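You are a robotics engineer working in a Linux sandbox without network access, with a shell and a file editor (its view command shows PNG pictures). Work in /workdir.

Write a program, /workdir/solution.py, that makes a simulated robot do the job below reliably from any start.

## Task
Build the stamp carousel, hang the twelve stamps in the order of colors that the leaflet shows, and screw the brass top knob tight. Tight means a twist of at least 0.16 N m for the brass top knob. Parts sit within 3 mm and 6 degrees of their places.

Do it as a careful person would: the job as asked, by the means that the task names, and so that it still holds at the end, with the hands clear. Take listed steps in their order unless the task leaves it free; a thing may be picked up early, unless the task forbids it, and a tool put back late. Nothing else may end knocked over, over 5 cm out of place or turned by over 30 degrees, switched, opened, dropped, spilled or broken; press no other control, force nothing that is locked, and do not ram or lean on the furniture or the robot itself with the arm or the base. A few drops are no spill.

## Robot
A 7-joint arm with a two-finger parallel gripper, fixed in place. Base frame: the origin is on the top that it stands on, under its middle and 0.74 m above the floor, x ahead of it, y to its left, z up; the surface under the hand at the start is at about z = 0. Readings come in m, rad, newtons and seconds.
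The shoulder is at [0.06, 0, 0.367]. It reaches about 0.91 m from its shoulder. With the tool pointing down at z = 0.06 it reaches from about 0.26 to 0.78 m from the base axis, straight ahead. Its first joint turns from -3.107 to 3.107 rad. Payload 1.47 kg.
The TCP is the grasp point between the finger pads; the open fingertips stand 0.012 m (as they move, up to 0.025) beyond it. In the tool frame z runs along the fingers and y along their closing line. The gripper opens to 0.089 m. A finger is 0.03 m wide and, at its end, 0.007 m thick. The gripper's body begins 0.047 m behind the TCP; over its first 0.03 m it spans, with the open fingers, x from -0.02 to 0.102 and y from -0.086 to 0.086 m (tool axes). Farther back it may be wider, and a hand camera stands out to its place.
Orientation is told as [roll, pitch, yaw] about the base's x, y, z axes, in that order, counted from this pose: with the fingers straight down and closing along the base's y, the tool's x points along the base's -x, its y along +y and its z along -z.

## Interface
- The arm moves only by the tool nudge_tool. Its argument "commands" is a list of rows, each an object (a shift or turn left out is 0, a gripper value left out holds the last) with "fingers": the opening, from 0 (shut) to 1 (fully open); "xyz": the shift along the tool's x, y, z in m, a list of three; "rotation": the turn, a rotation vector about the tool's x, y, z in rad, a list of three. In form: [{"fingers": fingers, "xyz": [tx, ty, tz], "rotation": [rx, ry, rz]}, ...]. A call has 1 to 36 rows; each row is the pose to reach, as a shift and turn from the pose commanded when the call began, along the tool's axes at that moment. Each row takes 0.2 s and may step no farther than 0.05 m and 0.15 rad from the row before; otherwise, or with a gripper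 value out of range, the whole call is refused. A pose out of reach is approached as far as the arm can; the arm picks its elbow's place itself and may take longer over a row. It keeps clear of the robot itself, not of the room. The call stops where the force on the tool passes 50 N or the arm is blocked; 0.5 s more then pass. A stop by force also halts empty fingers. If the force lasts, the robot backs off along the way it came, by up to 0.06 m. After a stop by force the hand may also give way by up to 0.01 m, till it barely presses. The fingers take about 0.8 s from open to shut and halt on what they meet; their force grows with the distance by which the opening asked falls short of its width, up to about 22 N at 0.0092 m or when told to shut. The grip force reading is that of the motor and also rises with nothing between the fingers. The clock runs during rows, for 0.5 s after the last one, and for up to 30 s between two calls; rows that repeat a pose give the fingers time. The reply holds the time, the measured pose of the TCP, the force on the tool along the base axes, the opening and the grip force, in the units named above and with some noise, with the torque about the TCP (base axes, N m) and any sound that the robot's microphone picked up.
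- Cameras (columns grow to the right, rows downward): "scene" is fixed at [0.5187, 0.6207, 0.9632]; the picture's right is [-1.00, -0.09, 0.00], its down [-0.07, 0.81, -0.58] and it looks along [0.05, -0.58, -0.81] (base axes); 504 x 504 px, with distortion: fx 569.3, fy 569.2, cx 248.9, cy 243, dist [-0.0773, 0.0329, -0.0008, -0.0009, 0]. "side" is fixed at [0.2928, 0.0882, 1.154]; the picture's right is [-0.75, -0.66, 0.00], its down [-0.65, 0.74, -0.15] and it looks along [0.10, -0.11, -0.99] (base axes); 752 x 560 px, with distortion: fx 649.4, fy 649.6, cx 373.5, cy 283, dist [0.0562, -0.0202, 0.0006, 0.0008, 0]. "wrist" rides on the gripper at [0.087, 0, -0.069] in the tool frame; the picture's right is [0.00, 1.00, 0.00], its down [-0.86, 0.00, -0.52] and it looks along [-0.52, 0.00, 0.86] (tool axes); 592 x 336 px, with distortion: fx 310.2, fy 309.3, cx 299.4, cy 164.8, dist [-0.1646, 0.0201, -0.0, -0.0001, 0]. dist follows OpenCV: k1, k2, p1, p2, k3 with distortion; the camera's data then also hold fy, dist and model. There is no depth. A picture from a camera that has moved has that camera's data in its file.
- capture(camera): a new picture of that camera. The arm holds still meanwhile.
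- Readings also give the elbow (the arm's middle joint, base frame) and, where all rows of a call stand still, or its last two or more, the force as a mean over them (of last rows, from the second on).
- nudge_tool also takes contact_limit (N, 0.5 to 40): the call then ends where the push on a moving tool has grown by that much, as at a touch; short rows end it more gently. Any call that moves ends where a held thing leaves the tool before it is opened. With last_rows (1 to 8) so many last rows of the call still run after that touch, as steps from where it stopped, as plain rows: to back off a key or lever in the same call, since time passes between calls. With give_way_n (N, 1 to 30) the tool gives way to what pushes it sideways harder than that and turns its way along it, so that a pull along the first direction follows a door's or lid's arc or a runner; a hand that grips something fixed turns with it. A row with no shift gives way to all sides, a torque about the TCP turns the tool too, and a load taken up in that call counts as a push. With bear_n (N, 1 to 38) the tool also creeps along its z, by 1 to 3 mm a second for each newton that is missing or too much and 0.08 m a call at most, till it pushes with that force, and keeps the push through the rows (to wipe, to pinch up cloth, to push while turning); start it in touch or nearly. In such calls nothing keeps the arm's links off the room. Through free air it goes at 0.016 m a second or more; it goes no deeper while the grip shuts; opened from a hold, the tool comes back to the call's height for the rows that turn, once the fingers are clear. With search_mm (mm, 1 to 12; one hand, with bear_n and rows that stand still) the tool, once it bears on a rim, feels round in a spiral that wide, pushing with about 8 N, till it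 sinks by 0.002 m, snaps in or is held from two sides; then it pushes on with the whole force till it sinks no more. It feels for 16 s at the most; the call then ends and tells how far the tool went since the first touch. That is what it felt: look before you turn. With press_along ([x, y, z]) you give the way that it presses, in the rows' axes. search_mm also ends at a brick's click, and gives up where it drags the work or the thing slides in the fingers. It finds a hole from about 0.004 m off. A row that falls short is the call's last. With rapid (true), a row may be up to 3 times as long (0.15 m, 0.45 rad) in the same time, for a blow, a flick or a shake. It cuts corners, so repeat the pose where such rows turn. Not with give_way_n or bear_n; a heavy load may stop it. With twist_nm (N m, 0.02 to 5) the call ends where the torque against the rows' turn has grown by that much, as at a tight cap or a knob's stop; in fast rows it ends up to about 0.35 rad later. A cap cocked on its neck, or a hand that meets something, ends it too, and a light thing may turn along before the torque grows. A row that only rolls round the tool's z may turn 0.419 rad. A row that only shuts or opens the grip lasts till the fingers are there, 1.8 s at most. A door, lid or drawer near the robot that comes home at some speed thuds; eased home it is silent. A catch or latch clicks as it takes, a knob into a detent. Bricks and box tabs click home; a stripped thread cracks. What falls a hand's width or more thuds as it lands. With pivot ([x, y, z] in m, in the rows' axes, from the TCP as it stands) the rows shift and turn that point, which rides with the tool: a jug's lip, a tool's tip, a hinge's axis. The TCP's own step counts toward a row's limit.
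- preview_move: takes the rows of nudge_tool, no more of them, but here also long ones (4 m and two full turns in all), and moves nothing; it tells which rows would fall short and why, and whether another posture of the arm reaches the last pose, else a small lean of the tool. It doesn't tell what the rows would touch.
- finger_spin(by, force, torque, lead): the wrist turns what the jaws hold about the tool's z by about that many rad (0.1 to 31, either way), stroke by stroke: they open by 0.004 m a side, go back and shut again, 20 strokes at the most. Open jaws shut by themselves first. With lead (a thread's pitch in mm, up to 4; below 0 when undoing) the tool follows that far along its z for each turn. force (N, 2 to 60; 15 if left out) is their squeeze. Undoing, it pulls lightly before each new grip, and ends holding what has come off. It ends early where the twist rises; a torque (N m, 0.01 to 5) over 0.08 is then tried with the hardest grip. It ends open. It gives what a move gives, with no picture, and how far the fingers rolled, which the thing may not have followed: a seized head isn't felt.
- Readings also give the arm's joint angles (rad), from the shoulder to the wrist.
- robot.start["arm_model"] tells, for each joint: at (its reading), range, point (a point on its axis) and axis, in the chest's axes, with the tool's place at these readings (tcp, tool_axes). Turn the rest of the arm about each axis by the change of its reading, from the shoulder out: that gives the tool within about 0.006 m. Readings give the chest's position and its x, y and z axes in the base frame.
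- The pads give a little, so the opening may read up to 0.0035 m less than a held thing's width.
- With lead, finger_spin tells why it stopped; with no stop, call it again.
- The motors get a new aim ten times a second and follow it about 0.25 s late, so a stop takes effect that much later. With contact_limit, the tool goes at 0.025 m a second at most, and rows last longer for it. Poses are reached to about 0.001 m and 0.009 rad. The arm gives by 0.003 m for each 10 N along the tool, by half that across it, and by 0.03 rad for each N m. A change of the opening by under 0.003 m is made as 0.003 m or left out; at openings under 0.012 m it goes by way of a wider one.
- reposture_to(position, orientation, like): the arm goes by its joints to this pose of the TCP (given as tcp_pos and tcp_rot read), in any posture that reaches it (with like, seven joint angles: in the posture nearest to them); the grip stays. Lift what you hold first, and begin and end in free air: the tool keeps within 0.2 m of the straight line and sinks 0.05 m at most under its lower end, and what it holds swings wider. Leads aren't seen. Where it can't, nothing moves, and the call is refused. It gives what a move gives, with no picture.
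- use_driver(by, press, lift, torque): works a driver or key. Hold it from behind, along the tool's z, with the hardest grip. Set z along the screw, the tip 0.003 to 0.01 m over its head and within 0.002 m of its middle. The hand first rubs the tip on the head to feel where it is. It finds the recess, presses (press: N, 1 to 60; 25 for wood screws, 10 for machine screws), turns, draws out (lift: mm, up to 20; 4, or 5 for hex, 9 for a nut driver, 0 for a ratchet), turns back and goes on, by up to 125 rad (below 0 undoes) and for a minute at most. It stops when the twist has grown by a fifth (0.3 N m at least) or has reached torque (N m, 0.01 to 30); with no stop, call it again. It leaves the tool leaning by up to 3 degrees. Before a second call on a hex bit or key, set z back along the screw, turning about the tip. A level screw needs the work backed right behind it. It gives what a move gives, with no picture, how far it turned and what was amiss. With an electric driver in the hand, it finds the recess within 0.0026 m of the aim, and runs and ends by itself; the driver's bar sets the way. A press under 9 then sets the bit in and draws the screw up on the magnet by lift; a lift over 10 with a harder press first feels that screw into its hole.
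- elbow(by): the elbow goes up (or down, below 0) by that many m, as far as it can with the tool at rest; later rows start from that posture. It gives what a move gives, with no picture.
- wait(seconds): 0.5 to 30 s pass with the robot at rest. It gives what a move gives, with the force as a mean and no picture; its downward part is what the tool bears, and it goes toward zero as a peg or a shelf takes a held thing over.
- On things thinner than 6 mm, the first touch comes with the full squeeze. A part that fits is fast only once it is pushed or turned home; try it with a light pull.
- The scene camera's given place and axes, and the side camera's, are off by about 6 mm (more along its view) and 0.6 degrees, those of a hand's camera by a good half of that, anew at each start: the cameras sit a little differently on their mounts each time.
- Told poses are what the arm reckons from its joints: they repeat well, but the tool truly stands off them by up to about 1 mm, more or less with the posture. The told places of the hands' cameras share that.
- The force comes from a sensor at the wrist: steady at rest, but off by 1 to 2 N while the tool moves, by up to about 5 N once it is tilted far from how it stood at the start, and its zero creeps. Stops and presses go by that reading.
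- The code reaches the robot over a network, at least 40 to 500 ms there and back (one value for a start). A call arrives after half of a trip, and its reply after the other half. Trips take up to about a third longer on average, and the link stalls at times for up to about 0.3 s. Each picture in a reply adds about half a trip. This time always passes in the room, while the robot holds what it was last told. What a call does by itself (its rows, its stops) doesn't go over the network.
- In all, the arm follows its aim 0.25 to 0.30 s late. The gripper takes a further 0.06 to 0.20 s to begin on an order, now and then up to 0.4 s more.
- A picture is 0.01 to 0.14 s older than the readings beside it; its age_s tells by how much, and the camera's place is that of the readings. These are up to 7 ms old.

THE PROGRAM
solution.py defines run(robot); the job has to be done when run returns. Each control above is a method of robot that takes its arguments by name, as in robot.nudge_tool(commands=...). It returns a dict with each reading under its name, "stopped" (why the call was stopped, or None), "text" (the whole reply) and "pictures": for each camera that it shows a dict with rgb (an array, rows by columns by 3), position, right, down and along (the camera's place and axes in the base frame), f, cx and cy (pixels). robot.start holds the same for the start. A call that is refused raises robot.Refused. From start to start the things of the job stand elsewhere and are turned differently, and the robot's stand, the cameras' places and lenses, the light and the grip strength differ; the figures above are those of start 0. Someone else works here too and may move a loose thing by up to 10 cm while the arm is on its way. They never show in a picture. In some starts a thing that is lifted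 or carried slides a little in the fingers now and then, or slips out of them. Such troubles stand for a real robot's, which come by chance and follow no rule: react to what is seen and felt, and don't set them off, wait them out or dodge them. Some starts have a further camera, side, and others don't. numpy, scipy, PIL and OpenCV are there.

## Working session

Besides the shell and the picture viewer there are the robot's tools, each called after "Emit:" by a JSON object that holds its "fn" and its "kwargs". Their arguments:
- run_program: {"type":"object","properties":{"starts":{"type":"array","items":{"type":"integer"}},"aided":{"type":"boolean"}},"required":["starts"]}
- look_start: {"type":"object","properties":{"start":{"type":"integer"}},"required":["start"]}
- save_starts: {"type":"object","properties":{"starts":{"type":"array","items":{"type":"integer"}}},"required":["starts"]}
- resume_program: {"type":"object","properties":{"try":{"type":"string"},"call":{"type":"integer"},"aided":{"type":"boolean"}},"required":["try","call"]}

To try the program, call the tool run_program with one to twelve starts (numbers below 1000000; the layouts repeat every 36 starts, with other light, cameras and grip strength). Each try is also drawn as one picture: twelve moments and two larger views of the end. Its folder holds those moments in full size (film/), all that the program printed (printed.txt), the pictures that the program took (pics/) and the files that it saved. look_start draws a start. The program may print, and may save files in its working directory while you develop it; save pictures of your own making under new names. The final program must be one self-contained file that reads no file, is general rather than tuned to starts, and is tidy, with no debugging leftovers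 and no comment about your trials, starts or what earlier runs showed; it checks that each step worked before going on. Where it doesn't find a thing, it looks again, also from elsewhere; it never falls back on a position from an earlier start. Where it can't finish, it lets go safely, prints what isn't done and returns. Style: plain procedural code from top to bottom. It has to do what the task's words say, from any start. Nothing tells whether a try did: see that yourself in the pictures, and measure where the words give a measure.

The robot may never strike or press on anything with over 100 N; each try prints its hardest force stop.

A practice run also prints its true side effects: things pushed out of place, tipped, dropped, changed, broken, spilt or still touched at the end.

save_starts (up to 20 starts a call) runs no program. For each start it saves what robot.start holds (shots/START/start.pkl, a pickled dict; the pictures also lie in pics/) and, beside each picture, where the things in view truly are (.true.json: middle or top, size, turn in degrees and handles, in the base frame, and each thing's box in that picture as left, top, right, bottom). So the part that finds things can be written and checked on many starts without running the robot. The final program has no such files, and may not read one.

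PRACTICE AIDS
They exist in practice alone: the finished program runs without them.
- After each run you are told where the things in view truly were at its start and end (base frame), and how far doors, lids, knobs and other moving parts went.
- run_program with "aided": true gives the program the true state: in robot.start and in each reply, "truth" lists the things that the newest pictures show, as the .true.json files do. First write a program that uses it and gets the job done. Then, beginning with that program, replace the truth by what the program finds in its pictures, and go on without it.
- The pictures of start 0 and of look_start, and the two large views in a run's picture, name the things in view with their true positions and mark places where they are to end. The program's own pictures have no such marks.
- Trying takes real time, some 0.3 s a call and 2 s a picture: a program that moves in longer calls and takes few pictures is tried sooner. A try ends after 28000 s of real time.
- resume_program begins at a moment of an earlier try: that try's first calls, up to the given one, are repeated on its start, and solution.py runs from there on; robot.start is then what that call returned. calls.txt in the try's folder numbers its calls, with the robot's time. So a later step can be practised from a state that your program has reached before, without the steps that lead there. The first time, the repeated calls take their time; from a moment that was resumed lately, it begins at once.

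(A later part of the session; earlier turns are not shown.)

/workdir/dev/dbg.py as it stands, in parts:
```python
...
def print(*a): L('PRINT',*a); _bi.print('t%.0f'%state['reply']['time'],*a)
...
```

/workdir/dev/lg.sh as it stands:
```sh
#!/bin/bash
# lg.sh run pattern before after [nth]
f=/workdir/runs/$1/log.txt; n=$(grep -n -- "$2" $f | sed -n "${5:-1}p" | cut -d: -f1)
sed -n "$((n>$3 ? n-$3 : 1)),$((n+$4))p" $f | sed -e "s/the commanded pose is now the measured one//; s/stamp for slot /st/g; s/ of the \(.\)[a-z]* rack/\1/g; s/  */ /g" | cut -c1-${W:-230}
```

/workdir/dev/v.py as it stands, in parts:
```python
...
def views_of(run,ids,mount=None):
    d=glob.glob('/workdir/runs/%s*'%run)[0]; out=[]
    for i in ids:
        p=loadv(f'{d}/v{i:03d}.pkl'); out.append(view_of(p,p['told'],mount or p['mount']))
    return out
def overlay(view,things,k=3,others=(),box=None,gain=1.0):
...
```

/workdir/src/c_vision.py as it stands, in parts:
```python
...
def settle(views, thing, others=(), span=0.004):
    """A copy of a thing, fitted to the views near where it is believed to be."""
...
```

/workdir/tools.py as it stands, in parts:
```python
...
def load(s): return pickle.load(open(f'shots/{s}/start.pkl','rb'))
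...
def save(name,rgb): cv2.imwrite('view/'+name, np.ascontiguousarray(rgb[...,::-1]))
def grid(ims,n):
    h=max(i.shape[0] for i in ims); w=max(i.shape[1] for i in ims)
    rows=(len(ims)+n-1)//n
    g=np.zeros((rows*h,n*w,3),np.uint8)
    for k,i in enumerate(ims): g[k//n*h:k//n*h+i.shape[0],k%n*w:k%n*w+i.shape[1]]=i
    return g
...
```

View /workdir/view/a.png

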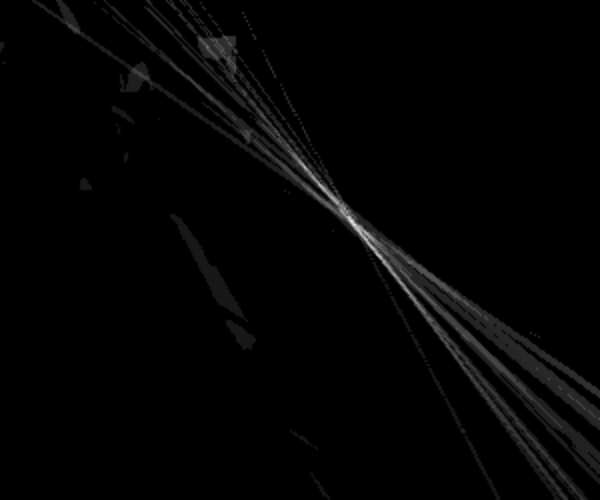

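```bash
cd /workdir && grep -n "rod seen\|in hand" runs/013_start{0,3,4,6,7,10,13}/log.txt | cut -d: -f1,3- | sed 's/runs.013_//; s/.log.txt//; s/  */ /g' | grep "rod seen" | cut -c1-150 | head -40; grep -n "picture\|measure_rod" runs/013_start10/log.txt | tail -22 | cut -c1-60; cat > dev/t14.py <<'E'
import os; os.chdir("/workdir"); from v import *
ims=[]
for run,i in (('013_start3',15),('013_start3',16),('013_start10',62),('013_start10',63)):
    v=views_of(run,[i])[0]; p=v['pic']
    oth=[t if t['where']!='hand' else dict(t,p=v['tool_p']+v['tool_R']@t['p'],R=v['tool_R']@t['R']) for t in p['things'] if t['where'] in('stand','rack','hand')]
    ims.append(overlay(v,[p['stand']],2,oth,box=(180,20,580,400),gain=1.2))
TL.save('a.png',TL.grid(ims,2))
E
python dev/t14.py
```

```text
start0:<< lower_to rod seen: 0.8808 [0.0001 0.0002 0. ]
start0:<< lower_to rod seen: 0.5334 [-0.0005 -0.0044 0. ]
start0:<< lower_to rod seen: 0.9353 [ 0.0003 -0.0007 0. ]
start0:<< lower_to rod seen: 0.8562 [ 0.0008 -0.0029 0. ]
start3:<< lower_to rod seen: 0.9513 [-0.0001 -0. 0. ]
start3:<< see_in_hand rod seen: 0.0012 [0.0023 0.0024 0. ] in hand: 0.4284 [ 0. 0.0002 -0. ] 0.4805 [ 0.0002 -0. 0.0003] 0.0095
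start3:<< see_in_hand rod seen: 0.0000 [-0.002 -0.002 0. ] in hand: 0.4274 [ 0. 0.0001 -0. ] 0.4734 [0.0002 0. 0.0003] 0.0110
start3:<< see_in_hand rod seen: 0.0000 [ 0.003 -0.001 0. ] in hand: 0.4133 [0. 0. 0.] 0.4788 [0.0002 0.0002 0.0003] 0.0146
start3:<< see_in_hand rod seen: 0.0000 [-0.003 0.002 0. ] in hand: 0.3277 [ 0. -0.0001 0. ] 0.4976 [-0.0002 -0.0005 0.0007] 0.0098
start3:<< see_in_hand rod seen: 0.0000 [-0.003 0.001 0. ] in hand: 0.3186 [ 0. -0.0002 0. ] 0.4979 [-0.0003 -0.0007 0.0009] 0.0082
start4:<< lower_to rod seen: 0.8004 [0.0003 0.0002 0. ]
start4:<< see_in_hand rod seen: 0.5784 [-0.0047 -0.0027 0. ] in hand: 0.4173 [-0.0001 -0.0003 -0.0001] 0.5565 [-0.0021 0.0001 0.0019] -0.0037
start4:<< see_in_hand rod seen: 0.5643 [-0.0054 -0.0031 0. ] in hand: 0.4313 [-0. -0.0003 -0. ] 0.5733 [-0.002 0.0002 0.0017] -0.0019
start4:<< see_in_hand rod seen: 0.4458 [-0.0062 -0.0044 0. ] in hand: 0.3968 [-0. -0.0003 -0. ] 0.5834 [-0.0022 0.0002 0.0019] -0.0017
start4:<< see_in_hand rod seen: 0.5485 [-0.0075 -0.0063 0. ] in hand: 0.3991 [-0. -0.0003 -0. ] 0.5818 [-0.0023 0.0002 0.0021] 0.0013
start4:<< see_in_hand rod seen: 0.5061 [-0.0071 -0.0058 0. ] in hand: 0.4009 [-0. -0.0002 -0. ] 0.5850 [-0.0022 0.0003 0.002 ] 0.0033
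start4:<<< restore_posture rod seen: 0.5246 [-0.007 -0.0055 0. ]
start6:<< lower_to rod seen: 0.8561 [-0.0001 0.0012 0. ]
start6:<< lower_to rod seen: 0.8600 [ 0.001 -0.0024 0. ]
start6:<< lower_to rod seen: 0.9399 [-0.0002 0.0007 0. ]
start6:<< lower_to rod seen: 0.8266 [ 0.0008 -0.0024 0. ]
start7:<< lower_to rod seen: 0.8997 [ 0.0011 -0.0016 0. ]
start7:<< see_in_hand rod seen: 0.0000 [-0.001 -0.002 0. ] in hand: 0.4686 [0. 0.0007 0. ] 0.5442 [-0.0008 0.0004 0.0009] 0.0114
start7:<< see_in_hand rod seen: 0.0000 [-0.001 -0.003 0. ] in hand: 0.4854 [0. 0.0007 0. ] 0.5659 [-0.0008 0.0004 0.0009] 0.0108
start7:<< see_in_hand rod seen: 0.0000 [-0.002 0.002 0. ] in hand: 0.4585 [0. 0.0007 0. ] 0.5321 [-0.0008 0.0004 0.001 ] 0.0113
start7:<< see_in_hand rod seen: 0.0000 [-0.001 -0.001 0. ] in hand: 0.4633 [0. 0. 0.] 0.5362 [-0.0006 0.0007 0.0007] 0.0151
start7:<< see_in_hand rod seen: 0.0000 [-0.001 0. 0. ] in hand: 0.4774 [0. 0. 0.] 0.5396 [-0.0006 0.0007 0.0007] 0.0147
start10:<< lower_to rod seen: 0.8473 [ 0.0007 -0.0021 0. ]
start10:<< lower_to rod seen: 0.7753 [ 0.0012 -0.004 0. ]
start10:<< lower_to rod seen: 0.9152 [-0.0001 0.0003 0. ]
start10:<< lower_to rod seen: 0.9491 [ 0.0012 -0.0046 0. ]
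start13:<< lower_to rod seen: 0.8158 [ 0.0003 -0.0001 0. ]
start13:<< lower_to rod seen: 0.7494 [-0.0006 -0.0027 0. ]
start13:<< lower_to rod seen: 0.8665 [-0. -0.0004 0. ]
start13:<< lower_to rod seen: 0.8881 [ 0.0009 -0.004 0. ]
start13:<< measure_rod rod seen: 0.6506 [0.0032 0.0007 0. ]
start13:<< see_in_hand rod seen: 0.1803 [-0.0039 0.0106 0. ] in hand: 0.3295 [-0. -0.0001 -0. ] 0.8364 [-0.0015 -0.0002 0.0038] 0.0010
start13:<< see_in_hand rod seen: 0.1959 [-0.0032 0.0088 0. ] in hand: 0.1971 [-0. 0.0004 -0. ] 0.6832 [-0.0037 0.0004 0.0089] -0.0055
start13:<< see_in_hand rod seen: 0.1608 [-0.0037 0.0117 0. ] in hand: 0.1936 [-0. 0.0003 -0. ] 0.6859 [-0.0037 0.0006 0.0089] -0.0064
start13:<< see_in_hand rod seen: 0.2117 [-0.0036 0.0109 0. ] in hand: 0.1999 [-0. 0.0005 -0. ] 0.6745 [-0.0037 0.0004 0.0089] -0.0065
370:   [207] picture v051 wrist 
376:   [212] picture v052 wrist true-held small stamp rack w
389:   [219] picture v053 wrist 
396:   [221] picture v054 wrist 
403:   [226] picture v055 wrist true-held black stamp world 
417:   [234] picture v056 wrist 
425:   [236] picture v057 wrist 
432:   [241] picture v058 wrist true-held white stamp world 
446:   [249] picture v059 wrist 
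454:   [251] picture v060 wrist 
461:   [256] picture v061 wrist true-held brown stamp world 
475:   [264] picture v062 wrist 
483:   [266] picture v063 wrist 
493:   [273] picture v064 wrist 
507:   [281] picture v065 wrist 
510:> measure_rod
512:   [283] picture v066 wrist 
514:   [285] picture v067 wrist 
516:   [287] picture v068 wrist 
518:   [289] picture v069 wrist 
520:   [291] picture v070 wrist 
522:   [293] picture v071 wrist 
```

View /workdir/view/a.png

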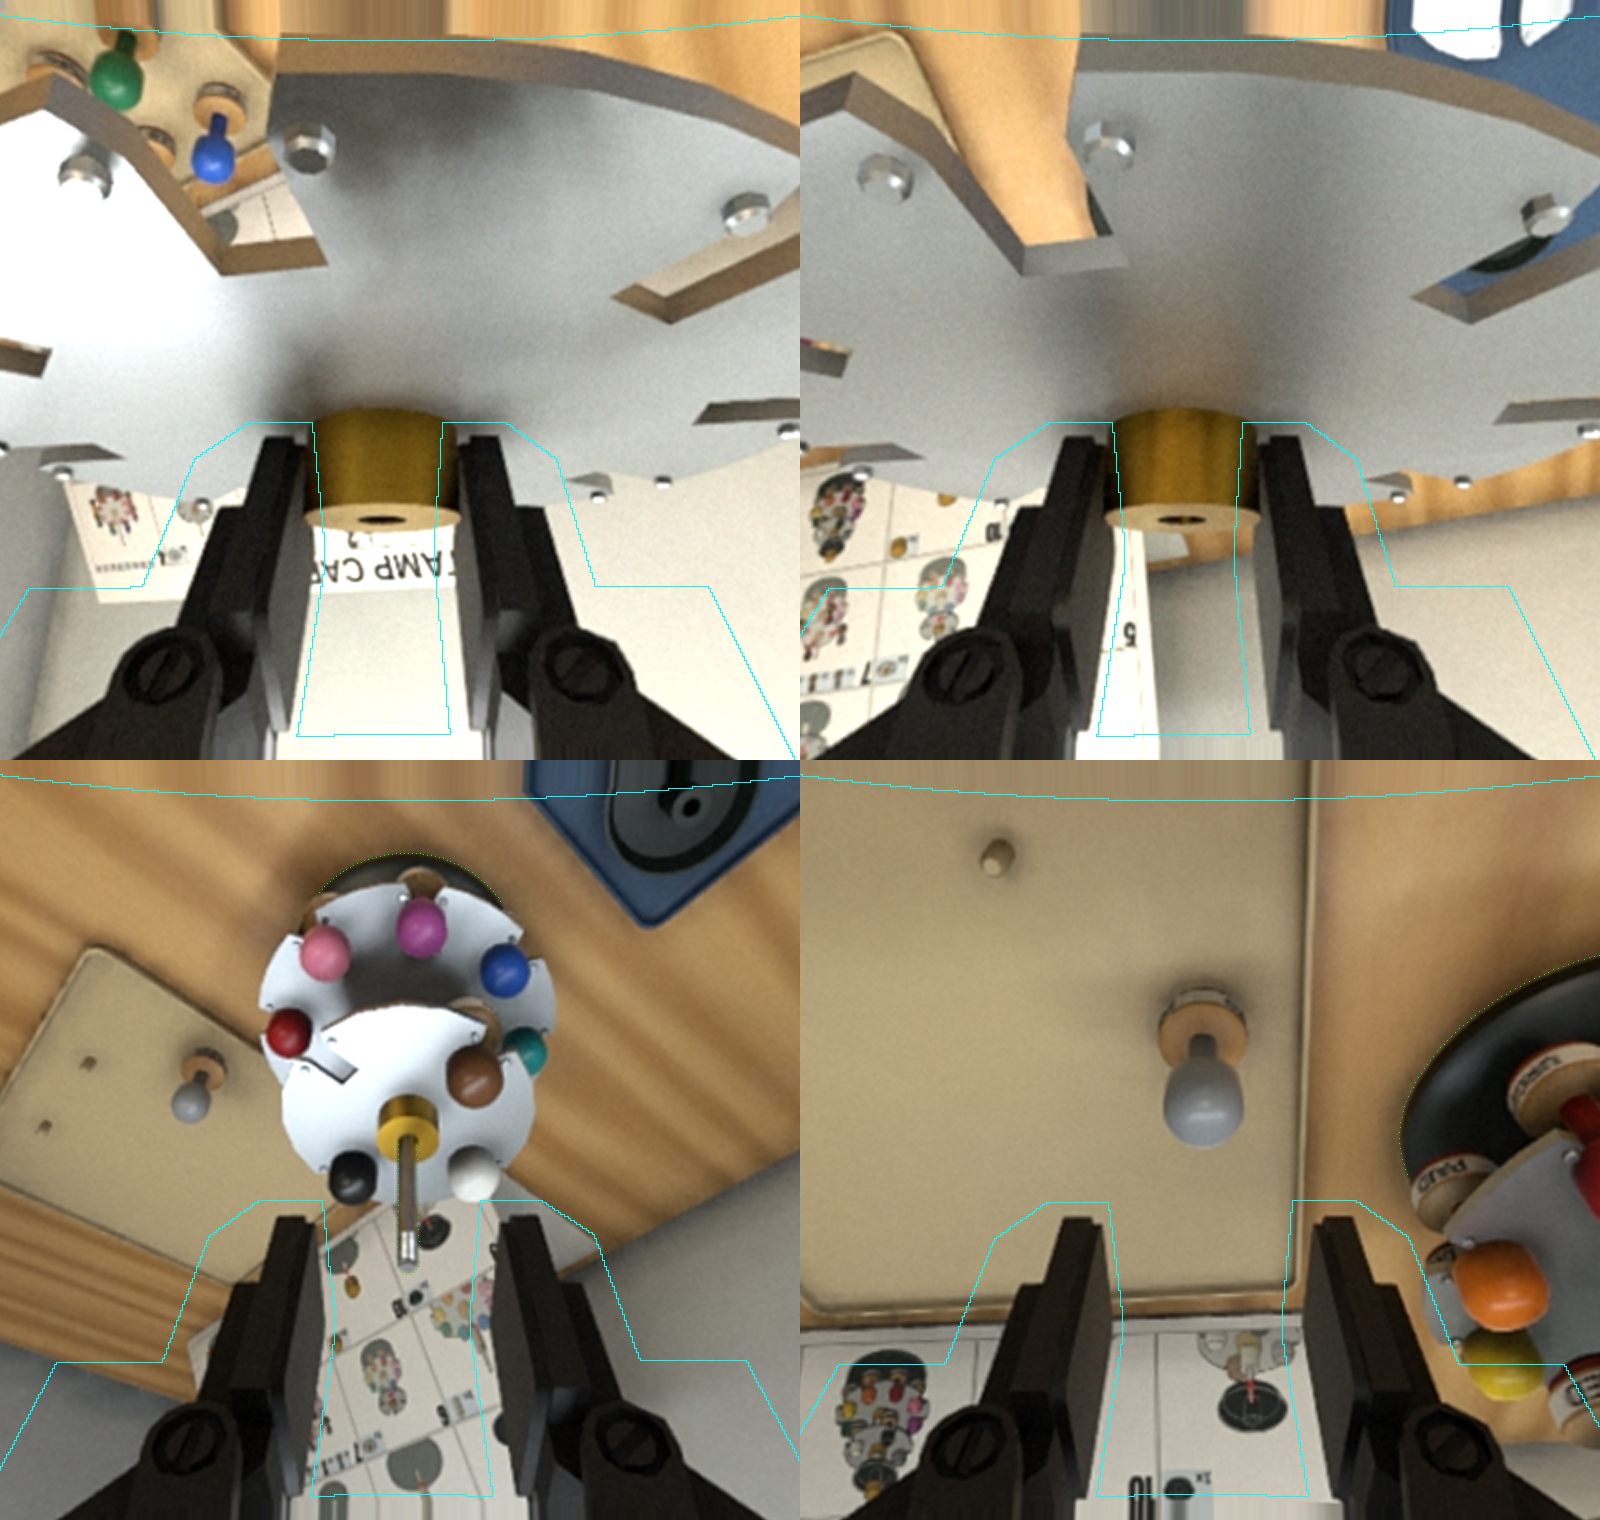

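```bash
cd /workdir && cat > dev/t14.py <<'E'
import os; os.chdir("/workdir"); from v import *
ims=[]
for run,ids in (('013_start10',(66,67)),('013_start6',(57,58))):
    vs=views_of(run,ids); p=vs[0]['pic']
    oth=[t for t in p['things'] if t['where'] in('stand','rack')]
    f=settle(vs,p['stand'],oth,0.008); print(p['tag'],f['p']-p['stand']['p'],f['match'],[settle([v],f,oth,0.002)['match'] for v in vs])
    for v in vs: ims.append(overlay(v,[f],2,oth,box=(300,40,460,300),gain=1.2))
TL.save('a.png',TL.grid(ims,4))
E
grep -n "picture\|measure_rod" runs/013_start6/log.txt | tail -12 | cut -c1-40 | tr '\n' ' '; python dev/t14.py; dev/lg.sh 013_start0 PRINT 16 12 | cut -c1-200; grep -h "head seen\|rack seen" runs/013_start0/log.txt | sed 's/  */ /g' | cut -c1-120 | tail -32
```

```text
433:   [235] picture v054 wrist  440:   [240] picture v055 wrist true-hel 454:   [248] picture v056 wrist  462:   [250] picture v057 wrist  470:   [256] picture v058 wrist  487:   [266] picture v059 wrist  490:> measure_rod 495:   [270] picture v060 wrist  497:   [272] picture v061 wrist  499:   [274] picture v062 wrist  501:   [276] picture v063 wrist  503:   [278] picture v064 wrist  measure_rod [-0.0036  0.0074  0.    ] 0.35889933 [np.float32(0.7514646), np.float32(0.40902054)]
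pick [0.0012 0.0005 0.    ] 0.61521524 [np.float32(0.9852187), np.float32(0.51080394)]
<<< plan_grasp {'cost': 0.072, 'yaw': -1.713, 'lean': 0.2, 'opening': 0.04, 'room': 0.021}
 [261] nudge9 t656 [0.3129, -0.0782, 0.1432] [0.0, -0.2, -1.71] F [0.0, -0.2, -0.6] w 0.0396 q [0.1, -0.3, -0.4, 3.0, -0.7, 0.5, -1.1]
 [262] picture v061 wrist 
 [263] nudge16 t660 [0.3105, -0.0933, 0.0704] [0.0, -0.21, -1.71] F [0.0, 0.0, -0.5] w 0.0396 q [0.1, 0.1, -0.5, 2.9, -1.0, 0.2, -0.8]
 [264] nudge1 t661 [0.3106, -0.0934, 0.0703] [-0.0, -0.21, -1.71] F [0.3, -0.4, -0.5] w 0.0236 q [0.1, 0.1, -0.5, 2.9, -1.0, 0.2, -0.8]
>>> lift
 [265] nudge6 t663 [0.3098, -0.093, 0.1348] [-0.01, -0.21, -1.71] F [0.1, -0.1, -0.8] w 0.0236 q [0.1, -0.2, -0.4, 2.9, -0.7, 0.5, -1.1]
>> see_rack small rack@[ 0.4399 -0.0039 0.142 ] 2.2164
 [266] nudge11 t666 [0.3883, 0.0638, 0.3134] [0.0, -0.2, -0.93] F [0.3, -0.1, -1.1] w 0.0236 q [0.6, -0.5, -0.3, 2.6, -0.4, 1.1, -1.7]
 [267] picture v062 wrist 
<< see_rack rack seen: 0.6576 [ 0.002 -0.0017 0. ] -2.7107
>> see_in_hand
<< see_in_hand in hand: 0.4822 [ 0. -0.0004 0. ] 0.8399 [0.0013 0.0001 0.0001] -0.0051
 [268] nudge8 t668 [0.4072, 0.0681, 0.1855] [0.01, -0.21, -1.14] F [0.0, -0.3, -0.8] w 0.0236 q [0.5, -0.1, -0.3, 2.7, -0.4, 0.6, -1.4]
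 [269] nudge11 t670 [0.4139, 0.0535, 0.1855] [0.01, -0.21, -1.14] F [0.4, 0.1, -0.9] w 0.0236 q [0.5, -0.1, -0.3, 2.7, -0.4, 0.6, -1.4] stopped in row 7: touch
 [270] nudge5 t672 [0.4066, 0.0688, 0.1852] [-0.0, -0.21, -1.14] F [0.4, -0.6, -0.9] w 0.0236 q [0.5, -0.1, -0.3, 2.7, -0.4, 0.6, -1.4]
PRINT Trouble: the st4s didn't go into its slot.
> hang st4s@[0.012 0. 0.0652] 2.2164 1.4818
>> see_rack small rack@[ 0.4399 -0.0039 0.142 ] 2.2164
 [271] nudge6 t674 [0.3887, 0.0636, 0.3131] [-0.0, -0.2, -0.92] F [0.0, 0.1, -0.9] w 0.0236 q [0.6, -0.5, -0.2, 2.6, -0.4, 1.1, -1.7]
 [272] picture v063 wrist 
<< see_rack rack seen: 0.6500 [ 0.002 -0.0016 0. ] -2.6958
>> see_in_hand
<< see_in_hand in hand: 0.2392 [ 0. -0. 0.] 0.7332 [ 0.0045 0.0002 -0.0013] 0.1849
 [273] nudge8 t676 [0.4059, 0.0683, 0.1852] [0.0, -0.21, -1.12] F [0.2, -0.4, -0.8] w 0.0236 q [0.5, -0.1, -0.2, 2.7, -0.4, 0.6, -1.4]
 [274] nudge11 t679 [0.4141, 0.0494, 0.1851] [0.0, -0.21, -1.12] F [0.2, 0.0, -1.2] w 0.0236 q [0.5, -0.1, -0.3, 2.7, -0.4, 0.6, -1.5] stopped in row 8: touch
 [275] nudge6 t680 [0.406, 0.0684, 0.1857] [0.0, -0.22, -1.12] F [0.4, -0.2, -0.6] w 0.0236 q [0.5, -0.1, -0.2, 2.7, -0.4, 0.6, -1.4]
PRINT Trouble: the st4s didn't go into its slot.
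> hang st4s@[0.012 0. 0.0652] 2.2164 1.4818
< hang head seen: 0.9411 [0.0011 0.0016 0. ]
<< see_rack rack seen: 0.8451 [-0.0005 -0.0008 0. ] -0.1588
<< see_rack rack seen: 0.8349 [-0.0006 -0.0003 0. ] -0.9491
< hang head seen: 0.8897 [0.0008 0.0011 0. ]
<< see_rack rack seen: 0.8573 [-0.0009 -0.0004 0. ] -0.9487
<< see_rack rack seen: 0.8983 [-0.0009 -0.0002 0. ] -1.7342
< hang head seen: 0.9260 [0. 0.0005 0. ]
<< see_rack rack seen: 0.8736 [-0.0008 -0.0003 0. ] -1.7337
<< see_rack rack seen: 0.8885 [-0.0008 -0.0001 0. ] -2.5233
< hang head seen: 0.9119 [0.0002 0.0009 0. ]
<< see_rack rack seen: 0.8390 [-0.0008 -0.0001 0. ] -2.5203
<< see_rack rack seen: 0.8450 [-0.0006 0.0002 0. ] 2.9846
< hang head seen: 0.9407 [0.0005 0.0004 0. ]
<< see_rack rack seen: 0.8268 [-0.001 -0.0002 0. ] 2.9843
<< see_rack rack seen: 0.6034 [-0.0011 -0.0003 0. ] 3.0526
< hang head seen: 0.8454 [ 0.0019 -0.0038 0. ]
< see_rack rack seen: 0.8641 [ 0.0003 -0.0005 0. ] 0.4033
<< see_rack rack seen: 0.8819 [ 0.0001 -0.0009 0. ] 1.9718
<< see_rack rack seen: 0.8426 [ 0.0003 -0.0013 0. ] 0.6433
< hang head seen: 0.8736 [-0.0007 -0.001 0. ]
<< see_rack rack seen: 0.8554 [ 0.001 -0.0017 0. ] 0.6474
<< see_rack rack seen: 0.8560 [ 0.0005 -0.0007 0. ] -0.9277
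< hang head seen: 0.6260 [ 0.0006 -0.0004 0. ]
<< see_rack rack seen: 0.8570 [ 0.0008 -0.0016 0. ] -0.9383
<< see_rack rack seen: 0.8480 [ 0.0002 -0.0006 0. ] -2.4960
< hang head seen: 0.9616 [-0.0002 -0.0008 0. ]
<< see_rack rack seen: 0.6576 [ 0.002 -0.0017 0. ] -2.7107
<< see_rack rack seen: 0.6500 [ 0.002 -0.0016 0. ] -2.6958
<< see_rack rack seen: 0.6783 [ 0.002 -0.0019 0. ] -2.7102
<< see_rack rack seen: 0.7382 [ 0.002 -0.0019 0. ] -2.7060
<< see_rack rack seen: 0.6425 [ 0.0021 -0.002 0. ] -2.7017
<< see_rack rack seen: 0.6442 [ 0.0018 -0.0017 0. ] -2.7016
```

View /workdir/view/a.png

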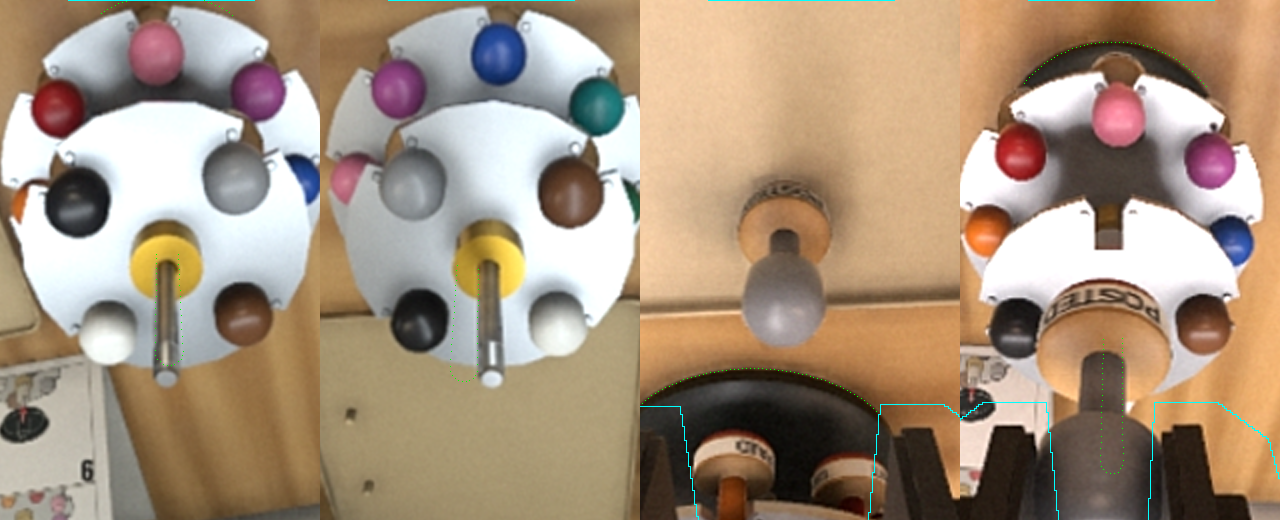

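```bash
cd /workdir && for s in 13 6; do echo start $s; grep -h "true-held\|in hand" runs/013_start$s/log.txt | sed -e "s/  */ /g; s/world \[[^]]*\]//; s/{'size.*'tilt'/tilt/; s/{'size.*//; s/, 'foot.*//; s/picture //; s/wrist true-held//; s/<* see_in_hand//; s/rod seen.*in hand/in hand/" | cut -c1-130 | paste -sd' ' | sed 's/ \(\[[0-9]*\] v\)/\n\1/g' | head -24; done; W=200 dev/lg.sh 013_start1 PRINT 8 32
```

```text
start 13

[32] v013  long sleeve  tool [ 0.0009 0.0002 -0.0012] tilt: 0  in hand: 0.5565 [0. 0. 0.] 0.9132 [0.0009 0. 0.0011] 0.0534 
[46] v015  large stamp rack  tool [ 0. 0. -0.0008] tilt: 0  in hand: 0.4958 [ 0. -0.0002 0. ] 0.5889 [-0.0025 0.0004 0.0037] -0.0079 
[64] v018  red stamp  tool [ 0.0012 -0.0008 -0.0006] tilt: 1  in hand: 0.4088 [-0. -0.0006 0. ] 0.8874 [ 0.0023 -0.0001 -0.0002] -0.0079 
[79] v021  orange stamp  tool [-0.0001 -0.0001 -0.0008] tilt: 1  in hand: 0.5483 [0. 0.0002 0. ] 0.8988 [0.0011 0. 0. ] -0.0072 
[94] v024  yellow stamp  tool [ 0.0004 -0.0002 -0.0007] tilt: 1  in hand: 0.4968 [ 0. -0.0008 0. ] 0.8672 [ 0.0015 -0.0001 0.0003] -0.0053 
[109] v027  green stamp  tool [-0. -0.0002 -0.0011] tilt: 1  in hand: 0.4883 [0. 0.0001 0. ] 0.9059 [ 0.0017 0.0001 -0.0001] -0.0130 
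[124] v030  teal stamp  tool [ 0.0007 -0.0004 -0.0005] tilt: 0  in hand: 0.3687 [ 0. -0.0003 0. ] 0.8503 [0.002 0.0001 0.0001] -0.0099 
[139] v033  blue stamp  tool [ 0.0012 -0.0003 -0.0009] tilt: 3  in hand: 0.3413 [ 0. -0.0006 0. ] 0.8730 [ 0.0023 0.0001 -0.0001] -0.0119 
[154] v036  purple stamp  tool [ 0.0004 0.0003 -0.0003] tilt: 1  in hand: 0.5054 [ 0. -0. 0.] 0.9084 [0.0013 0. 0.0003] -0.0096 
[169] v039  pink stamp  tool [ 0.0008 0.0001 -0.0016] tilt: 1  in hand: 0.3190 [ 0. -0.0006 0. ] 0.8698 [0.0023 0. 0.0001] -0.0064 
[187] v044  long sleeve  tool [ 0.0001 -0.0005 -0.0006] tilt: 0  in hand: 0.3979 [ 0. -0.0002 -0. ] 0.9076 [ 0.002 0. -0.0003] -0.0247 
[199] v046  small stamp rack  tool [ 0.001 0. -0.0004] tilt: 0  in hand: 0.1784 [-0. 0.0002 -0. ] 0.5994 [ 0.0015 -0.0006 -0.0001] 0.0136 
[212] v049  black stamp  tool [ 0.0001 -0.0005 0.0001] tilt: 1  in hand: 0.5399 [ 0. -0.0007 0. ] 0.8912 [0.0009 0. 0.0002] -0.0046 
[227] v052  white stamp  tool [ 0.0003 -0.0003 0.0001] tilt: 0  in hand: 0.3516 [-0. -0.0002 -0. ] 0.7320 [ 0.003 0. -0.0015] -0.0116 
[242] v055  brown stamp  tool [ 0.0008 0.0001 -0.0005] tilt: 1  in hand: 0.4053 [ 0. -0.0007 0. ] 0.8371 [ 0.002 -0.0002 -0.0005] -0.0063  in hand: 0.3898 [ 0. -0.0002 0. ] 0.9066 [ 0.0019 -0.0001 -0.0004] -0.0118  in hand: 0.3830 [ 0. -0.0002 0. ] 0.5765 [-0.0088 -0.0004 0.0115] 0.0869  in hand: 0.3225 [-0. -0.0001 -0. ] 0.8383 [-0.0015 -0.0001 0.0037] 0.0005  in hand: 0.3295 [-0. -0.0001 -0. ] 0.8364 [-0.0015 -0.0002 0.0038] 0.0010  in hand: 0.1971 [-0. 0.0004 -0. ] 0.6832 [-0.0037 0.0004 0.0089] -0.0055  in hand: 0.1936 [-0. 0.0003 -0. ] 0.6859 [-0.0037 0.0006 0.0089] -0.0064  in hand: 0.1999 [-0. 0.0005 -0. ] 0.6745 [-0.0037 0.0004 0.0089] -0.0065  in hand: 0.2023 [-0. 0.0003 -0. ] 0.6645 [-0.0036 0.0005 0.0089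] -0.0073
start 6

[33] v013  long sleeve  tool [ 0.0021 0.0002 -0.0025] tilt: 0  in hand: 0.6385 [ 0. -0.0007 0. ] 0.8773 [ 0.001 0.0001 -0.0012] 0.0321 
[45] v015  large stamp rack  tool [0.0013 0.0004 0.0002] tilt: 0  in hand: 0.4135 [-0. -0.0005 -0. ] 0.5845 [-0.0007 0. 0.0014] 0.0045 
[61] v018  red stamp  tool [ 0.0014 0.0003 -0.0009] tilt: 1  in hand: 0.8820 [ 0. -0.0011 -0. ] 0.8916 [ 0.0005 0. -0.0006] -0.0066 
[76] v021  orange stamp  tool [ 0.0015 -0.0004 -0.0008] tilt: 2  in hand: 0.7422 [-0. -0.0012 -0. ] 0.8068 [ 0.0001 -0.0001 -0.0005] -0.0105 
[91] v024  yellow stamp  tool [ 0.0016 -0.0001 -0.0011] tilt: 1  in hand: 0.8943 [-0. -0.0009 -0. ] 0.9051 [ 0.0002 0. -0.0003] -0.0039 
[106] v027  green stamp  tool [ 0.0016 -0.0006 -0.0016] tilt: 1  in hand: 0.7223 [-0. -0.0014 -0. ] 0.8053 [ 0.0003 -0. -0.0009] -0.0126 
[121] v030  teal stamp  tool [ 0.0008 -0.0003 -0.0013] tilt: 1  in hand: 0.2809 [-0. -0.0012 -0. ] 0.8143 [-0.0004 -0.0001 -0.0016] -0.0055 
[136] v033  blue stamp  tool [ 0.002 -0.0001 -0.0011] tilt: 2  in hand: 0.7285 [-0. -0.0014 -0. ] 0.8025 [ 0.0005 -0. -0.001 ] -0.0156 
[151] v036  purple stamp  tool [ 0.0019 -0.0006 -0.0009] tilt: 2  in hand: 0.6558 [-0. -0.0017 -0. ] 0.8107 [ 0.0005 -0.0001 -0.0018] -0.0002 
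[166] v039  pink stamp  tool [ 0.0017 0.0004 -0.0011] tilt: 1  in hand: 0.5771 [-0. -0.0009 -0. ] 0.8627 [ 0.0009 0. -0.0024] -0.0141 
[184] v044  long sleeve  tool [ 0.0017 -0.0006 -0.0019] tilt: 0  in hand: 0.6974 [-0. -0.0006 -0. ] 0.9108 [ 0.0012 0.0001 -0.0018] -0.0503 
[196] v046  small stamp rack  tool [ 0.0024 -0.0001 -0.0012] tilt: 1  in hand: 0.5452 [-0. -0.0008 -0. ] 0.5937 [-0.0012 0. 0.0012] -0.0029 
[210] v049  black stamp  tool [ 0.0017 0. -0.0012] tilt: 1  in hand: 0.7122 [-0. -0.0008 -0. ] 0.8871 [ 0.0007 0. -0.0014] -0.0156 
[225] v052  white stamp  tool [ 0.0017 -0.0006 -0.0018] tilt: 2  in hand: 0.5323 [-0. -0.0019 -0. ] 0.6280 [ 0.0013 -0.0001 -0.0019] -0.0475 
[240] v055  brown stamp  tool [ 0.0016 -0.0004 -0.0009] tilt: 1  in hand: 0.5571 [-0. -0.0013 -0. ] 0.8325 [ 0.0004 -0. -0.0013] -0.0151  in hand: 0.3722 [-0. -0.0002 -0. ] 0.8465 [-0.0001 0. -0.0013] -0.0077
<<< plan_grasp {'cost': 0.105, 'yaw': -2.232, 'lean': 0.63, 'opening': 0.038, 'room': 0.031}
 [25] nudge11 t100 [0.2349, -0.1857, 0.113] [0.0, -0.63, -2.23] F [0.7, 0.2, 0.4] w 0.0377 q [-0.9, 0.0, 0.4, 2.8, -1.0, 0.7, -0.4]
 [26] picture v012 wrist 
 [27] nudge17 t104 [0.2081, -0.2225, 0.0533] [0.0, -0.64, -2.23] F [0.5, 0.1, -0.1] w 0.0377 q [-1.0, 0.3, 0.4, 2.8, -1.5, 0.8, -0.1]
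 [28] nudge1 t106 [0.2081, -0.2224, 0.0533] [0.0, -0.64, -2.23] F [0.2, 0.3, 0.4] w 0.0197 q [-1.0, 0.3, 0.4, 2.8, -1.5, 0.8, -0.1]
>>> lift
 [29] nudge6 t108 [0.2085, -0.2231, 0.1177] [0.0, -0.64, -2.23] F [0.7, 0.5, -0.3] w 0.0197 q [-1.0, -0.0, 0.4, 2.9, -1.2, 0.7, -0.5]
 [30] nudge13 t111 [0.4525, -0.3407, 0.309] [-0.0, -0.63, -2.14] F [0.8, 0.2, -0.1] w 0.0 q [-0.9, 0.3, 0.5, 1.9, -0.8, 1.3, -1.1] heard: thud stopped in row 13: the held thing left the tool; 
PRINT Trouble: the long sleeve slipped out of the fingers.
> is_on_its_seat long sleeve@[ 0.4445 -0.3528 0.2597]
 [31] nudge2 t112 [0.4683, -0.3154, 0.349] [-0.0, -0.63, -2.14] F [0.4, -0.1, 0.0] w 0.038 q [-0.9, 0.2, 0.5, 1.8, -0.7, 1.4, -1.1]
 [32] nudge6 t114 [0.4617, -0.2878, 0.2003] [-0.0, -0.26, -1.84] F [0.2, 0.4, 0.7] w 0.0887 q [-1.0, 0.3, 0.5, 2.2, -0.6, 0.8, -1.4]
 [33] picture v013 wrist 
 [34] nudge12 t117 [0.5112, -0.3572, 0.2006] [-0.01, -0.26, 3.05] F [0.6, 0.4, 0.4] w 0.0887 q [-0.8, 0.7, 0.3, 1.4, -0.3, 1.3, -0.4]
 [35] picture v014 wrist 
> thread long sleeve@[ 0.4445 -0.3528 0.2597]
>> pick long sleeve@[ 0.4445 -0.3528 0.2597]
>>> hunt long sleeve@[ 0.4445 -0.3528 0.2597]
 [36] nudge3 t119 [0.5158, -0.3594, 0.2341] [0.0, -0.05, 3.04] F [0.1, 0.4, 0.1] w 0.0887 q [-0.9, 0.5, 0.3, 1.6, -0.2, 1.1, -0.4]
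 [37] picture v015 wrist 
 [38] nudge12 t122 [0.4635, -0.2829, 0.2345] [0.0, -0.05, -1.84] F [0.2, 0.5, 0.1] w 0.0887 q [-1.2, 0.2, 0.6, 2.1, -0.2, 0.9, -1.7]
 [39] picture v016 wrist 
 [40] nudge7 t126 [0.5121, -0.1133, 0.1569] [-0.0, -0.06, -1.4] F [0.0, 0.5, 0.0] w 0.0887 q [-0.9, 0.3, 0.7, 2.3, -0.5, 0.7, -1.6]
 [41] picture v017 wrist 
 [42] nudge1 t127 [0.5121, -0.1136, 0.1819] [-0.0, -0.06, -1.4] F [-0.1, 0.4, -0.3] w 0.0887 q [-1.0, 0.3, 0.7, 2.2, -0.4, 0.7, -1.7]
>>>> restore_posture
 [43] repos0 t129 [0.512, -0.1139, 0.1816] [-0.0, -0.06, -1.39] F [-0.2, 0.7, 0.2] w 0.0887 q [-0.2, 0.2, 0.0, 2.3, -0.1, 0.7, -1.9]
 [44] nudge13 t132 [0.5404, -0.1282, 0.1576] [-0.0, -0.05, -2.8] F [0.0, 0.4, -0.1] w 0.0887 q [-0.1, 0.4, -0.2, 2.1, 0.0, 0.7, -0.6]
 [45] picture v018 wrist 
>>> plan_grasp long sleeve@[ 0.5137 -0.112 0.0096]
<<< plan_grasp {'cost': 0.358, 'yaw': -1.383, 'lean': -0.85, 'opening': 0.038, 'room': 0.02}
 [46] nudge15 t136 [0.5316, -0.204, 0.0794] [-0.01, 0.85, -1.38] F [-0.5, 0.6, 0.2] w 0.0383 q [-0.8, 1.0, 0.3, 1.3, 0.3, 1.5, -2.5]
 [47] picture v019 wrist 
 [48] nudge16 t139 [0.5319, -0.1836, 0.0647] [0.01, 0.84, -1.38] F [-0.5, 1.1, 0.1] w 0.0383 q [-0.8, 1.0, 0.3, 1.4, 0.3, 1.4, -2.5] the forearm leant on something, up to 30 N stops so far: 1 stopped 
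 [49] nudge1 t140 [0.5321, -0.1873, 0.066] [0.01, 0.84, -1.37] F [-0.5, 0.4, -0.2] w 0.0383 q [-0.8, 1.0, 0.3, 1.4, 0.3, 1.4, -2.5] the forearm leant on something, up to 6 N stops so far: 1
 [50] nudge2 t141 [0.54, -0.2305, 0.1052] [0.01, 0.84, -1.37] F [-0.7, 0.5, 0.1] w 0.0383 q [-0.8, 1.1, 0.3, 1.2, 0.3, 1.6, -2.5] the forearm leant on something, up to 5 N stops so far: 1
>>> plan_grasp long sleeve@[ 0.5135 -0.1117 0.0104]
<<< plan_grasp {'cost': 0.631, 'yaw': -1.227, 'lean': -0.75, 'opening': 0.038, 'room': 0.023}
 [51] nudge4 t142 [0.5398, -0.1953, 0.0865] [-0.0, 0.75, -1.23] F [-0.2, 0.3, 0.2] w 0.0383 q [-0.8, 1.0, 0.3, 1.3, 0.2, 1.4, -2.6] stops so far: 1
 [52] picture v020 wrist 
 [53] nudge17 t147 [0.5208, -0.1458, 0.0293] [-0.0, 0.75, -1.23] F [-0.2, 0.4, 0.1] w 0.0383 q [-0.7, 1.0, 0.3, 1.5, 0.2, 1.2, -2.6] stops so far: 1
```

```bash
cd /workdir && for s in 0 6 10 13; do echo start $s; grep -A3 "> lower_to" runs/013_start$s/log.txt | grep -v "^--\|release\|^<" | sed -e "s/  */ /g; s/\] \[[^]]*\] F/] F/; s/q \[[^]]*\]//; s/stopped in//; s/the tool went since the first touch/went/" | cut -c1-110 | paste -sd' ' | sed 's/>> lower_to/\n/g' | cut -c1-330; done; W=170 dev/lg.sh 013_start6 "> hang" 0 22 3; grep "REFUSED\|restore" runs/013_*/log.txt | cut -c1-60 | sort | uniq -c | sort -rn | head -12
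```

```text
start 0

 0.0180  [34] nudge36 t110 [0.4391, 0.0113, 0.2756] F [1.2, 0.2, 0.0] w 0.02   row 4: touch  [35] nudge1 t123 [0.4395, 0.0115, 0.2092] F [3.6, 0.0, 1.1] w 0.02   [36] nudge30 t125 [0.4394, 0.0113, 0.1895] F [1.3, 0.4, -0.7] w 0.02   row 6: touch 
 0.0680  [50] nudge35 t185 [0.4398, 0.0043, 0.2606] F [-0.1, -0.2, -2.9] w 0.0276   row 4: touch  [51] nudge1 t197 [0.4398, 0.0046, 0.1801] F [-2.8, 0.4, -2.8] w 0.0276   [52] nudge17 t199 [0.4399, 0.0045, 0.1677] F [-1.3, 0.3, -2.6] w 0.0276   row 5: touch 
 0.0880  [197] nudge31 t496 [0.4385, 0.0064, 0.262] F [0.5, 0.3, -0.8] w 0.0196   row 7: touch  [198] nudge1 t508 [0.4387, 0.0066, 0.1843] F [0.8, 2.9, 0.3] w 0.0196   [199] nudge11 t510 [0.4385, 0.0065, 0.1825] F [1.7, 0.9, -0.9] w 0.0196   row 3: touch 
 0.1380  [211] nudge21 t557 [0.4398, 0.0014, 0.1765] F [-0.1, -0.4, 0.1] w 0.0272   row 21: touch
start 6

 0.0180  [35] nudge36 t124 [0.4686, 0.1001, 0.1088] F [0.0, -0.2, 0.8] w 0.0196   [36] nudge9 t127 [0.4685, 0.1, 0.0706] F [-0.5, -0.3, 1.4] w 0.0196   row 9: touch 
 0.0680  [47] nudge35 t151 [0.4701, 0.0955, 0.2278] F [0.0, 0.8, -1.9] w 0.028   row 11: touch  [48] nudge1 t163 [0.4701, 0.0952, 0.1521] F [-0.8, 2.5, -1.3] w 0.028   [49] nudge12 t164 [0.4701, 0.0953, 0.1502] F [-1.1, 1.0, -1.5] w 0.028   row 3: touch 
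 0.0880  [187] nudge31 t464 [0.4684, 0.0997, 0.1401] F [-0.3, -0.2, 1.7] w 0.02   row 31: touch 
 0.1380  [199] nudge21 t487 [0.4717, 0.0923, 0.1759] F [-0.5, -0.5, 1.2] w 0.028   row 21: touch
start 10

 0.0180  [34] nudge36 t121 [0.46, 0.0453, 0.1087] F [-0.2, 0.0, -0.4] w 0.0196   [35] nudge9 t124 [0.46, 0.0451, 0.0714] F [-0.2, 0.1, -0.3] w 0.0196   row 9: touch 
 0.0680  [47] nudge35 t148 [0.4621, 0.0383, 0.2614] F [-0.1, -1.4, -1.7] w 0.028   row 4: touch  [48] nudge1 t157 [0.4621, 0.0366, 0.1812] F [-0.2, 0.1, -2.7] w 0.028  went: [0.0002, -0.0015, -0.0793]  [49] nudge17 t161 [0.4624, 0.0365, 0.1066] F [-0.7, -0.9, -2.7] w 0.028   row 17: touch 
 0.0880  [201] nudge31 t479 [0.4613, 0.0423, 0.2758] F [-1.0, -1.8, 0.4] w 0.0196   row 4: touch  [202] nudge1 t488 [0.4607, 0.0408, 0.1962] F [-0.2, -0.7, 0.6] w 0.0196  went: [-0.0003, -0.0016, -0.0791]  [203] nudge13 t491 [0.461, 0.0406, 0.1418] F [-1.1, 0.0, 0.3] w 0.0196   row 13: touch 
 0.1380  [214] nudge21 t513 [0.4623, 0.0386, 0.2464] F [-1.0, -0.1, -2.0] w 0.0276   row 7: touch  [215] nudge1 t524 [0.4613, 0.0386, 0.1753] F [1.3, -0.5, -0.1] w 0.0272  went: [-0.001, -0.0002, 0.0001]  row
start 13

 0.0180  [34] nudge36 t130 [0.5395, 0.0722, 0.2195] F [1.8, 0.6, -0.4] w 0.0195   row 15: touch  [35] nudge1 t143 [0.5394, 0.0724, 0.148] F [4.4, 0.6, 1.2] w 0.0195   [36] nudge18 t145 [0.5394, 0.0721, 0.1337] F [3.3, 0.5, -0.5] w 0.0195   row 5: touch 
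 0.0680  [50] nudge35 t197 [0.5409, 0.0665, 0.2599] F [0.2, 0.2, -2.5] w 0.0276   row 4: touch  [51] nudge1 t210 [0.5403, 0.0667, 0.1802] F [-0.9, 2.9, -1.9] w 0.0276   [52] nudge17 t214 [0.5402, 0.0664, 0.125] F [-0.6, 2.0, -2.5] w 0.0276   row 14: touch 
 0.0880  [190] nudge31 t573 [0.5378, 0.0739, 0.141] F [0.7, 0.0, 1.0] w 0.0195   row 31: touch 
 0.1380  [201] nudge20 t602 [0.5403, 0.0661, 0.1752] F [0.5, 0.4, -0.1] w 0.0279   row 20: touch 
 0.1580  [283] nudge17 t800 [0.5419, 0.062, 0.2597] F [0.5, 1.3, 0.1] w 0.0201   row 4: touch  [284] nudge1 t808 [0.5419, 0.0632, 0.1949] F [0.1, 0.6, 0.5] w 0.0201  went: [0.0003, 0.001, -0.0643]  row 1:
> hang st3l@[ 0.3113 -0.0428 0.004 ] 2.4149 1.6146
>> pick st3l@[ 0.3113 -0.0428 0.004 ]
>>> plan_grasp st3l@[ 0.3113 -0.0428 0.004 ]
<<< plan_grasp {'cost': 0.072, 'yaw': -1.519, 'lean': 0.2, 'opening': 0.04, 'room': 0.018}
 [85] nudge10 t259 [0.3104, -0.0246, 0.1427] [-0.0, -0.2, -1.52] F [-0.1, -0.7, 0.5] w 0.04 q [0.0, -0.3, -0.0, 3.0, -0.4, 0.5, -1.2]
 [86] picture v023 wrist 
 [87] nudge16 t263 [0.312, -0.0415, 0.0704] [-0.0, -0.2, -1.52] F [0.0, -0.3, 0.6] w 0.04 q [-0.2, 0.1, -0.1, 2.9, -1.2, 0.2, -0.7]
 [88] nudge1 t265 [0.3117, -0.0413, 0.0703] [-0.0, -0.2, -1.52] F [-0.1, -0.5, 0.6] w 0.0236 q [-0.2, 0.1, -0.1, 2.9, -1.2, 0.2, -0.7]
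>>> lift
 [89] nudge6 t267 [0.3107, -0.0411, 0.1354] [-0.0, -0.2, -1.52] F [0.0, -0.1, 0.1] w 0.0236 q [-0.1, -0.3, -0.0, 3.0, -0.5, 0.4, -1.3]
>> see_rack large rack@[0.4738 0.0867 0.072 ] 2.4149
 [90] nudge10 t269 [0.4109, 0.1432, 0.2419] [0.0, -0.21, -0.73] F [-0.1, -0.7, 0.0] w 0.0236 q [0.4, -0.2, 0.1, 2.6, -0.3, 0.7, -1.8]
 [91] picture v024 wrist true-held yellow stamp world [-0.0014 0.0012 0.0007] tool [ 0.0016 -0.0001 -0.0011] {'size': [0.03, 0.03, 0.056], 'yaw': -90.0, 'tilt': 1, 'foot_
<< see_rack rack seen: 0.7921 [ 0.0005 -0.0004 0. ] 0.8434
>> see_in_hand
<< see_in_hand in hand: 0.8943 [-0. -0.0009 -0. ] 0.9051 [ 0.0002 0. -0.0003] -0.0039
 [92] nudge7 t272 [0.3979, 0.1547, 0.1154] [0.0, -0.19, -0.73] F [0.0, -0.7, 0.3] w 0.0236 q [0.4, 0.1, 0.1, 2.6, -0.6, 0.3, -1.4]
 [93] nudge11 t275 [0.4256, 0.1296, 0.1158] [0.0, -0.2, -0.73] F [-0.3, -0.5, -0.1] w 0.0236 q [0.3, 0.2, 0.0, 2.6, -0.6, 0.3, -1.5]
>> seat_stamp 2.4142 1.6146
 [94] nudge12 t278 [0.4704, 0.1515, 0.1133] [-0.0, -0.2, -1.53] F [-0.5, -0.5, 0.1] w 0.0236 q [0.4, 0.3, 0.0, 2.3, -0.3, 0.6, -0.9]
 [95] nudge5 t280 [0.4717, 0.1509, 0.104] [0.0, -0.2, -1.53] F [-0.2, -1.0, 1.5] w 0.0236 q [0.4, 0.4, 0.0, 2.3, -0.4, 0.6, -0.9]
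>>> release rack
 [96] nudge1 t281 [0.4711, 0.1511, 0.1033] [0.0, -0.2, -1.53] F [0.0, -0.4, 0.5] w 0.0344 q [0.4, 0.4, 0.0, 2.3, -0.4, 0.6, -0.9]
      2 runs/013_start6/log.txt:>> restore_posture
      1 runs/013_start7/log.txt:>> restore_posture
      1 runs/013_start6/log.txt:>>> restore_posture
      1 runs/013_start4/log.txt:>>> restore_posture
      1 runs/013_start4/log.txt:>> restore_posture
      1 runs/013_start4/log.txt:<<< restore_posture  rod seen: 0.524
      1 runs/013_start3/log.txt:>> restore_posture
      1 runs/013_start13/log.txt:>> restore_posture
      1 runs/013_start10/log.txt:>>> restore_posture
      1 runs/013_start10/log.txt:>> restore_posture
      1 runs/013_start1/log.txt:>>>> restore_posture
      1 runs/013_start0/log.txt:>> restore_posture
```

```bash
cd /workdir && python - <<'E'
from tools import *
d=load(0); np.set_printoptions(precision=4,suppress=True)
m=d['arm_model']; print(m.keys() if isinstance(m,dict) else type(m)); print(str(m)[:1800]); print([k for k in d])
E
```

```text
dict_keys(['at', 'range', 'point', 'axis', 'slides', 'tcp', 'tool_axes'])
{'at': [0.84474, -0.33388, -0.17139, 2.61363, -0.07435, 0.85853, -2.41117], 'range': [[-3.05433, 3.05433], [-2.02458, 2.05949], [-3.05433, 3.05433], [-0.05236, 3.15905], [-3.05433, 3.05433], [-1.65806, 3.10669], [-3.05433, 3.05433]], 'point': [[0.06, 0.0, 0.0], [0.06, 0.0, 0.0], [-0.0038, -0.0718, 0.2768], [0.0354, -0.0412, 0.2938], [0.2699, 0.1613, 0.1285], [0.2699, 0.1613, 0.1285], [0.3265, 0.2121, 0.0315]], 'axis': [[0.0, 0.0, 1.0], [-0.7478, 0.6639, 0.0], [-0.2176, -0.2451, 0.9448], [-0.6298, 0.7747, 0.0559], [0.5636, 0.5054, -0.6534], [-0.6678, 0.7444, -0.0003], [0.0004, -0.0001, -1.0]], 'slides': [False, False, False, False, False, False, False], 'tcp': [0.3265, 0.212, -0.1183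], 'tool_axes': [[-1.0, -0.0008, -0.0004], [-0.0008, 1.0, -0.0001], [0.0004, -0.0001, -1.0]]}
['stopped', 'text', 'time', 'tcp_pos', 'tcp_rot', 'contact_force', 'moment', 'gripper_width', 'gripper_force', 'joint angles', 'elbow', 'chest position', 'chest axes', 'pictures', 'arm_model']
```

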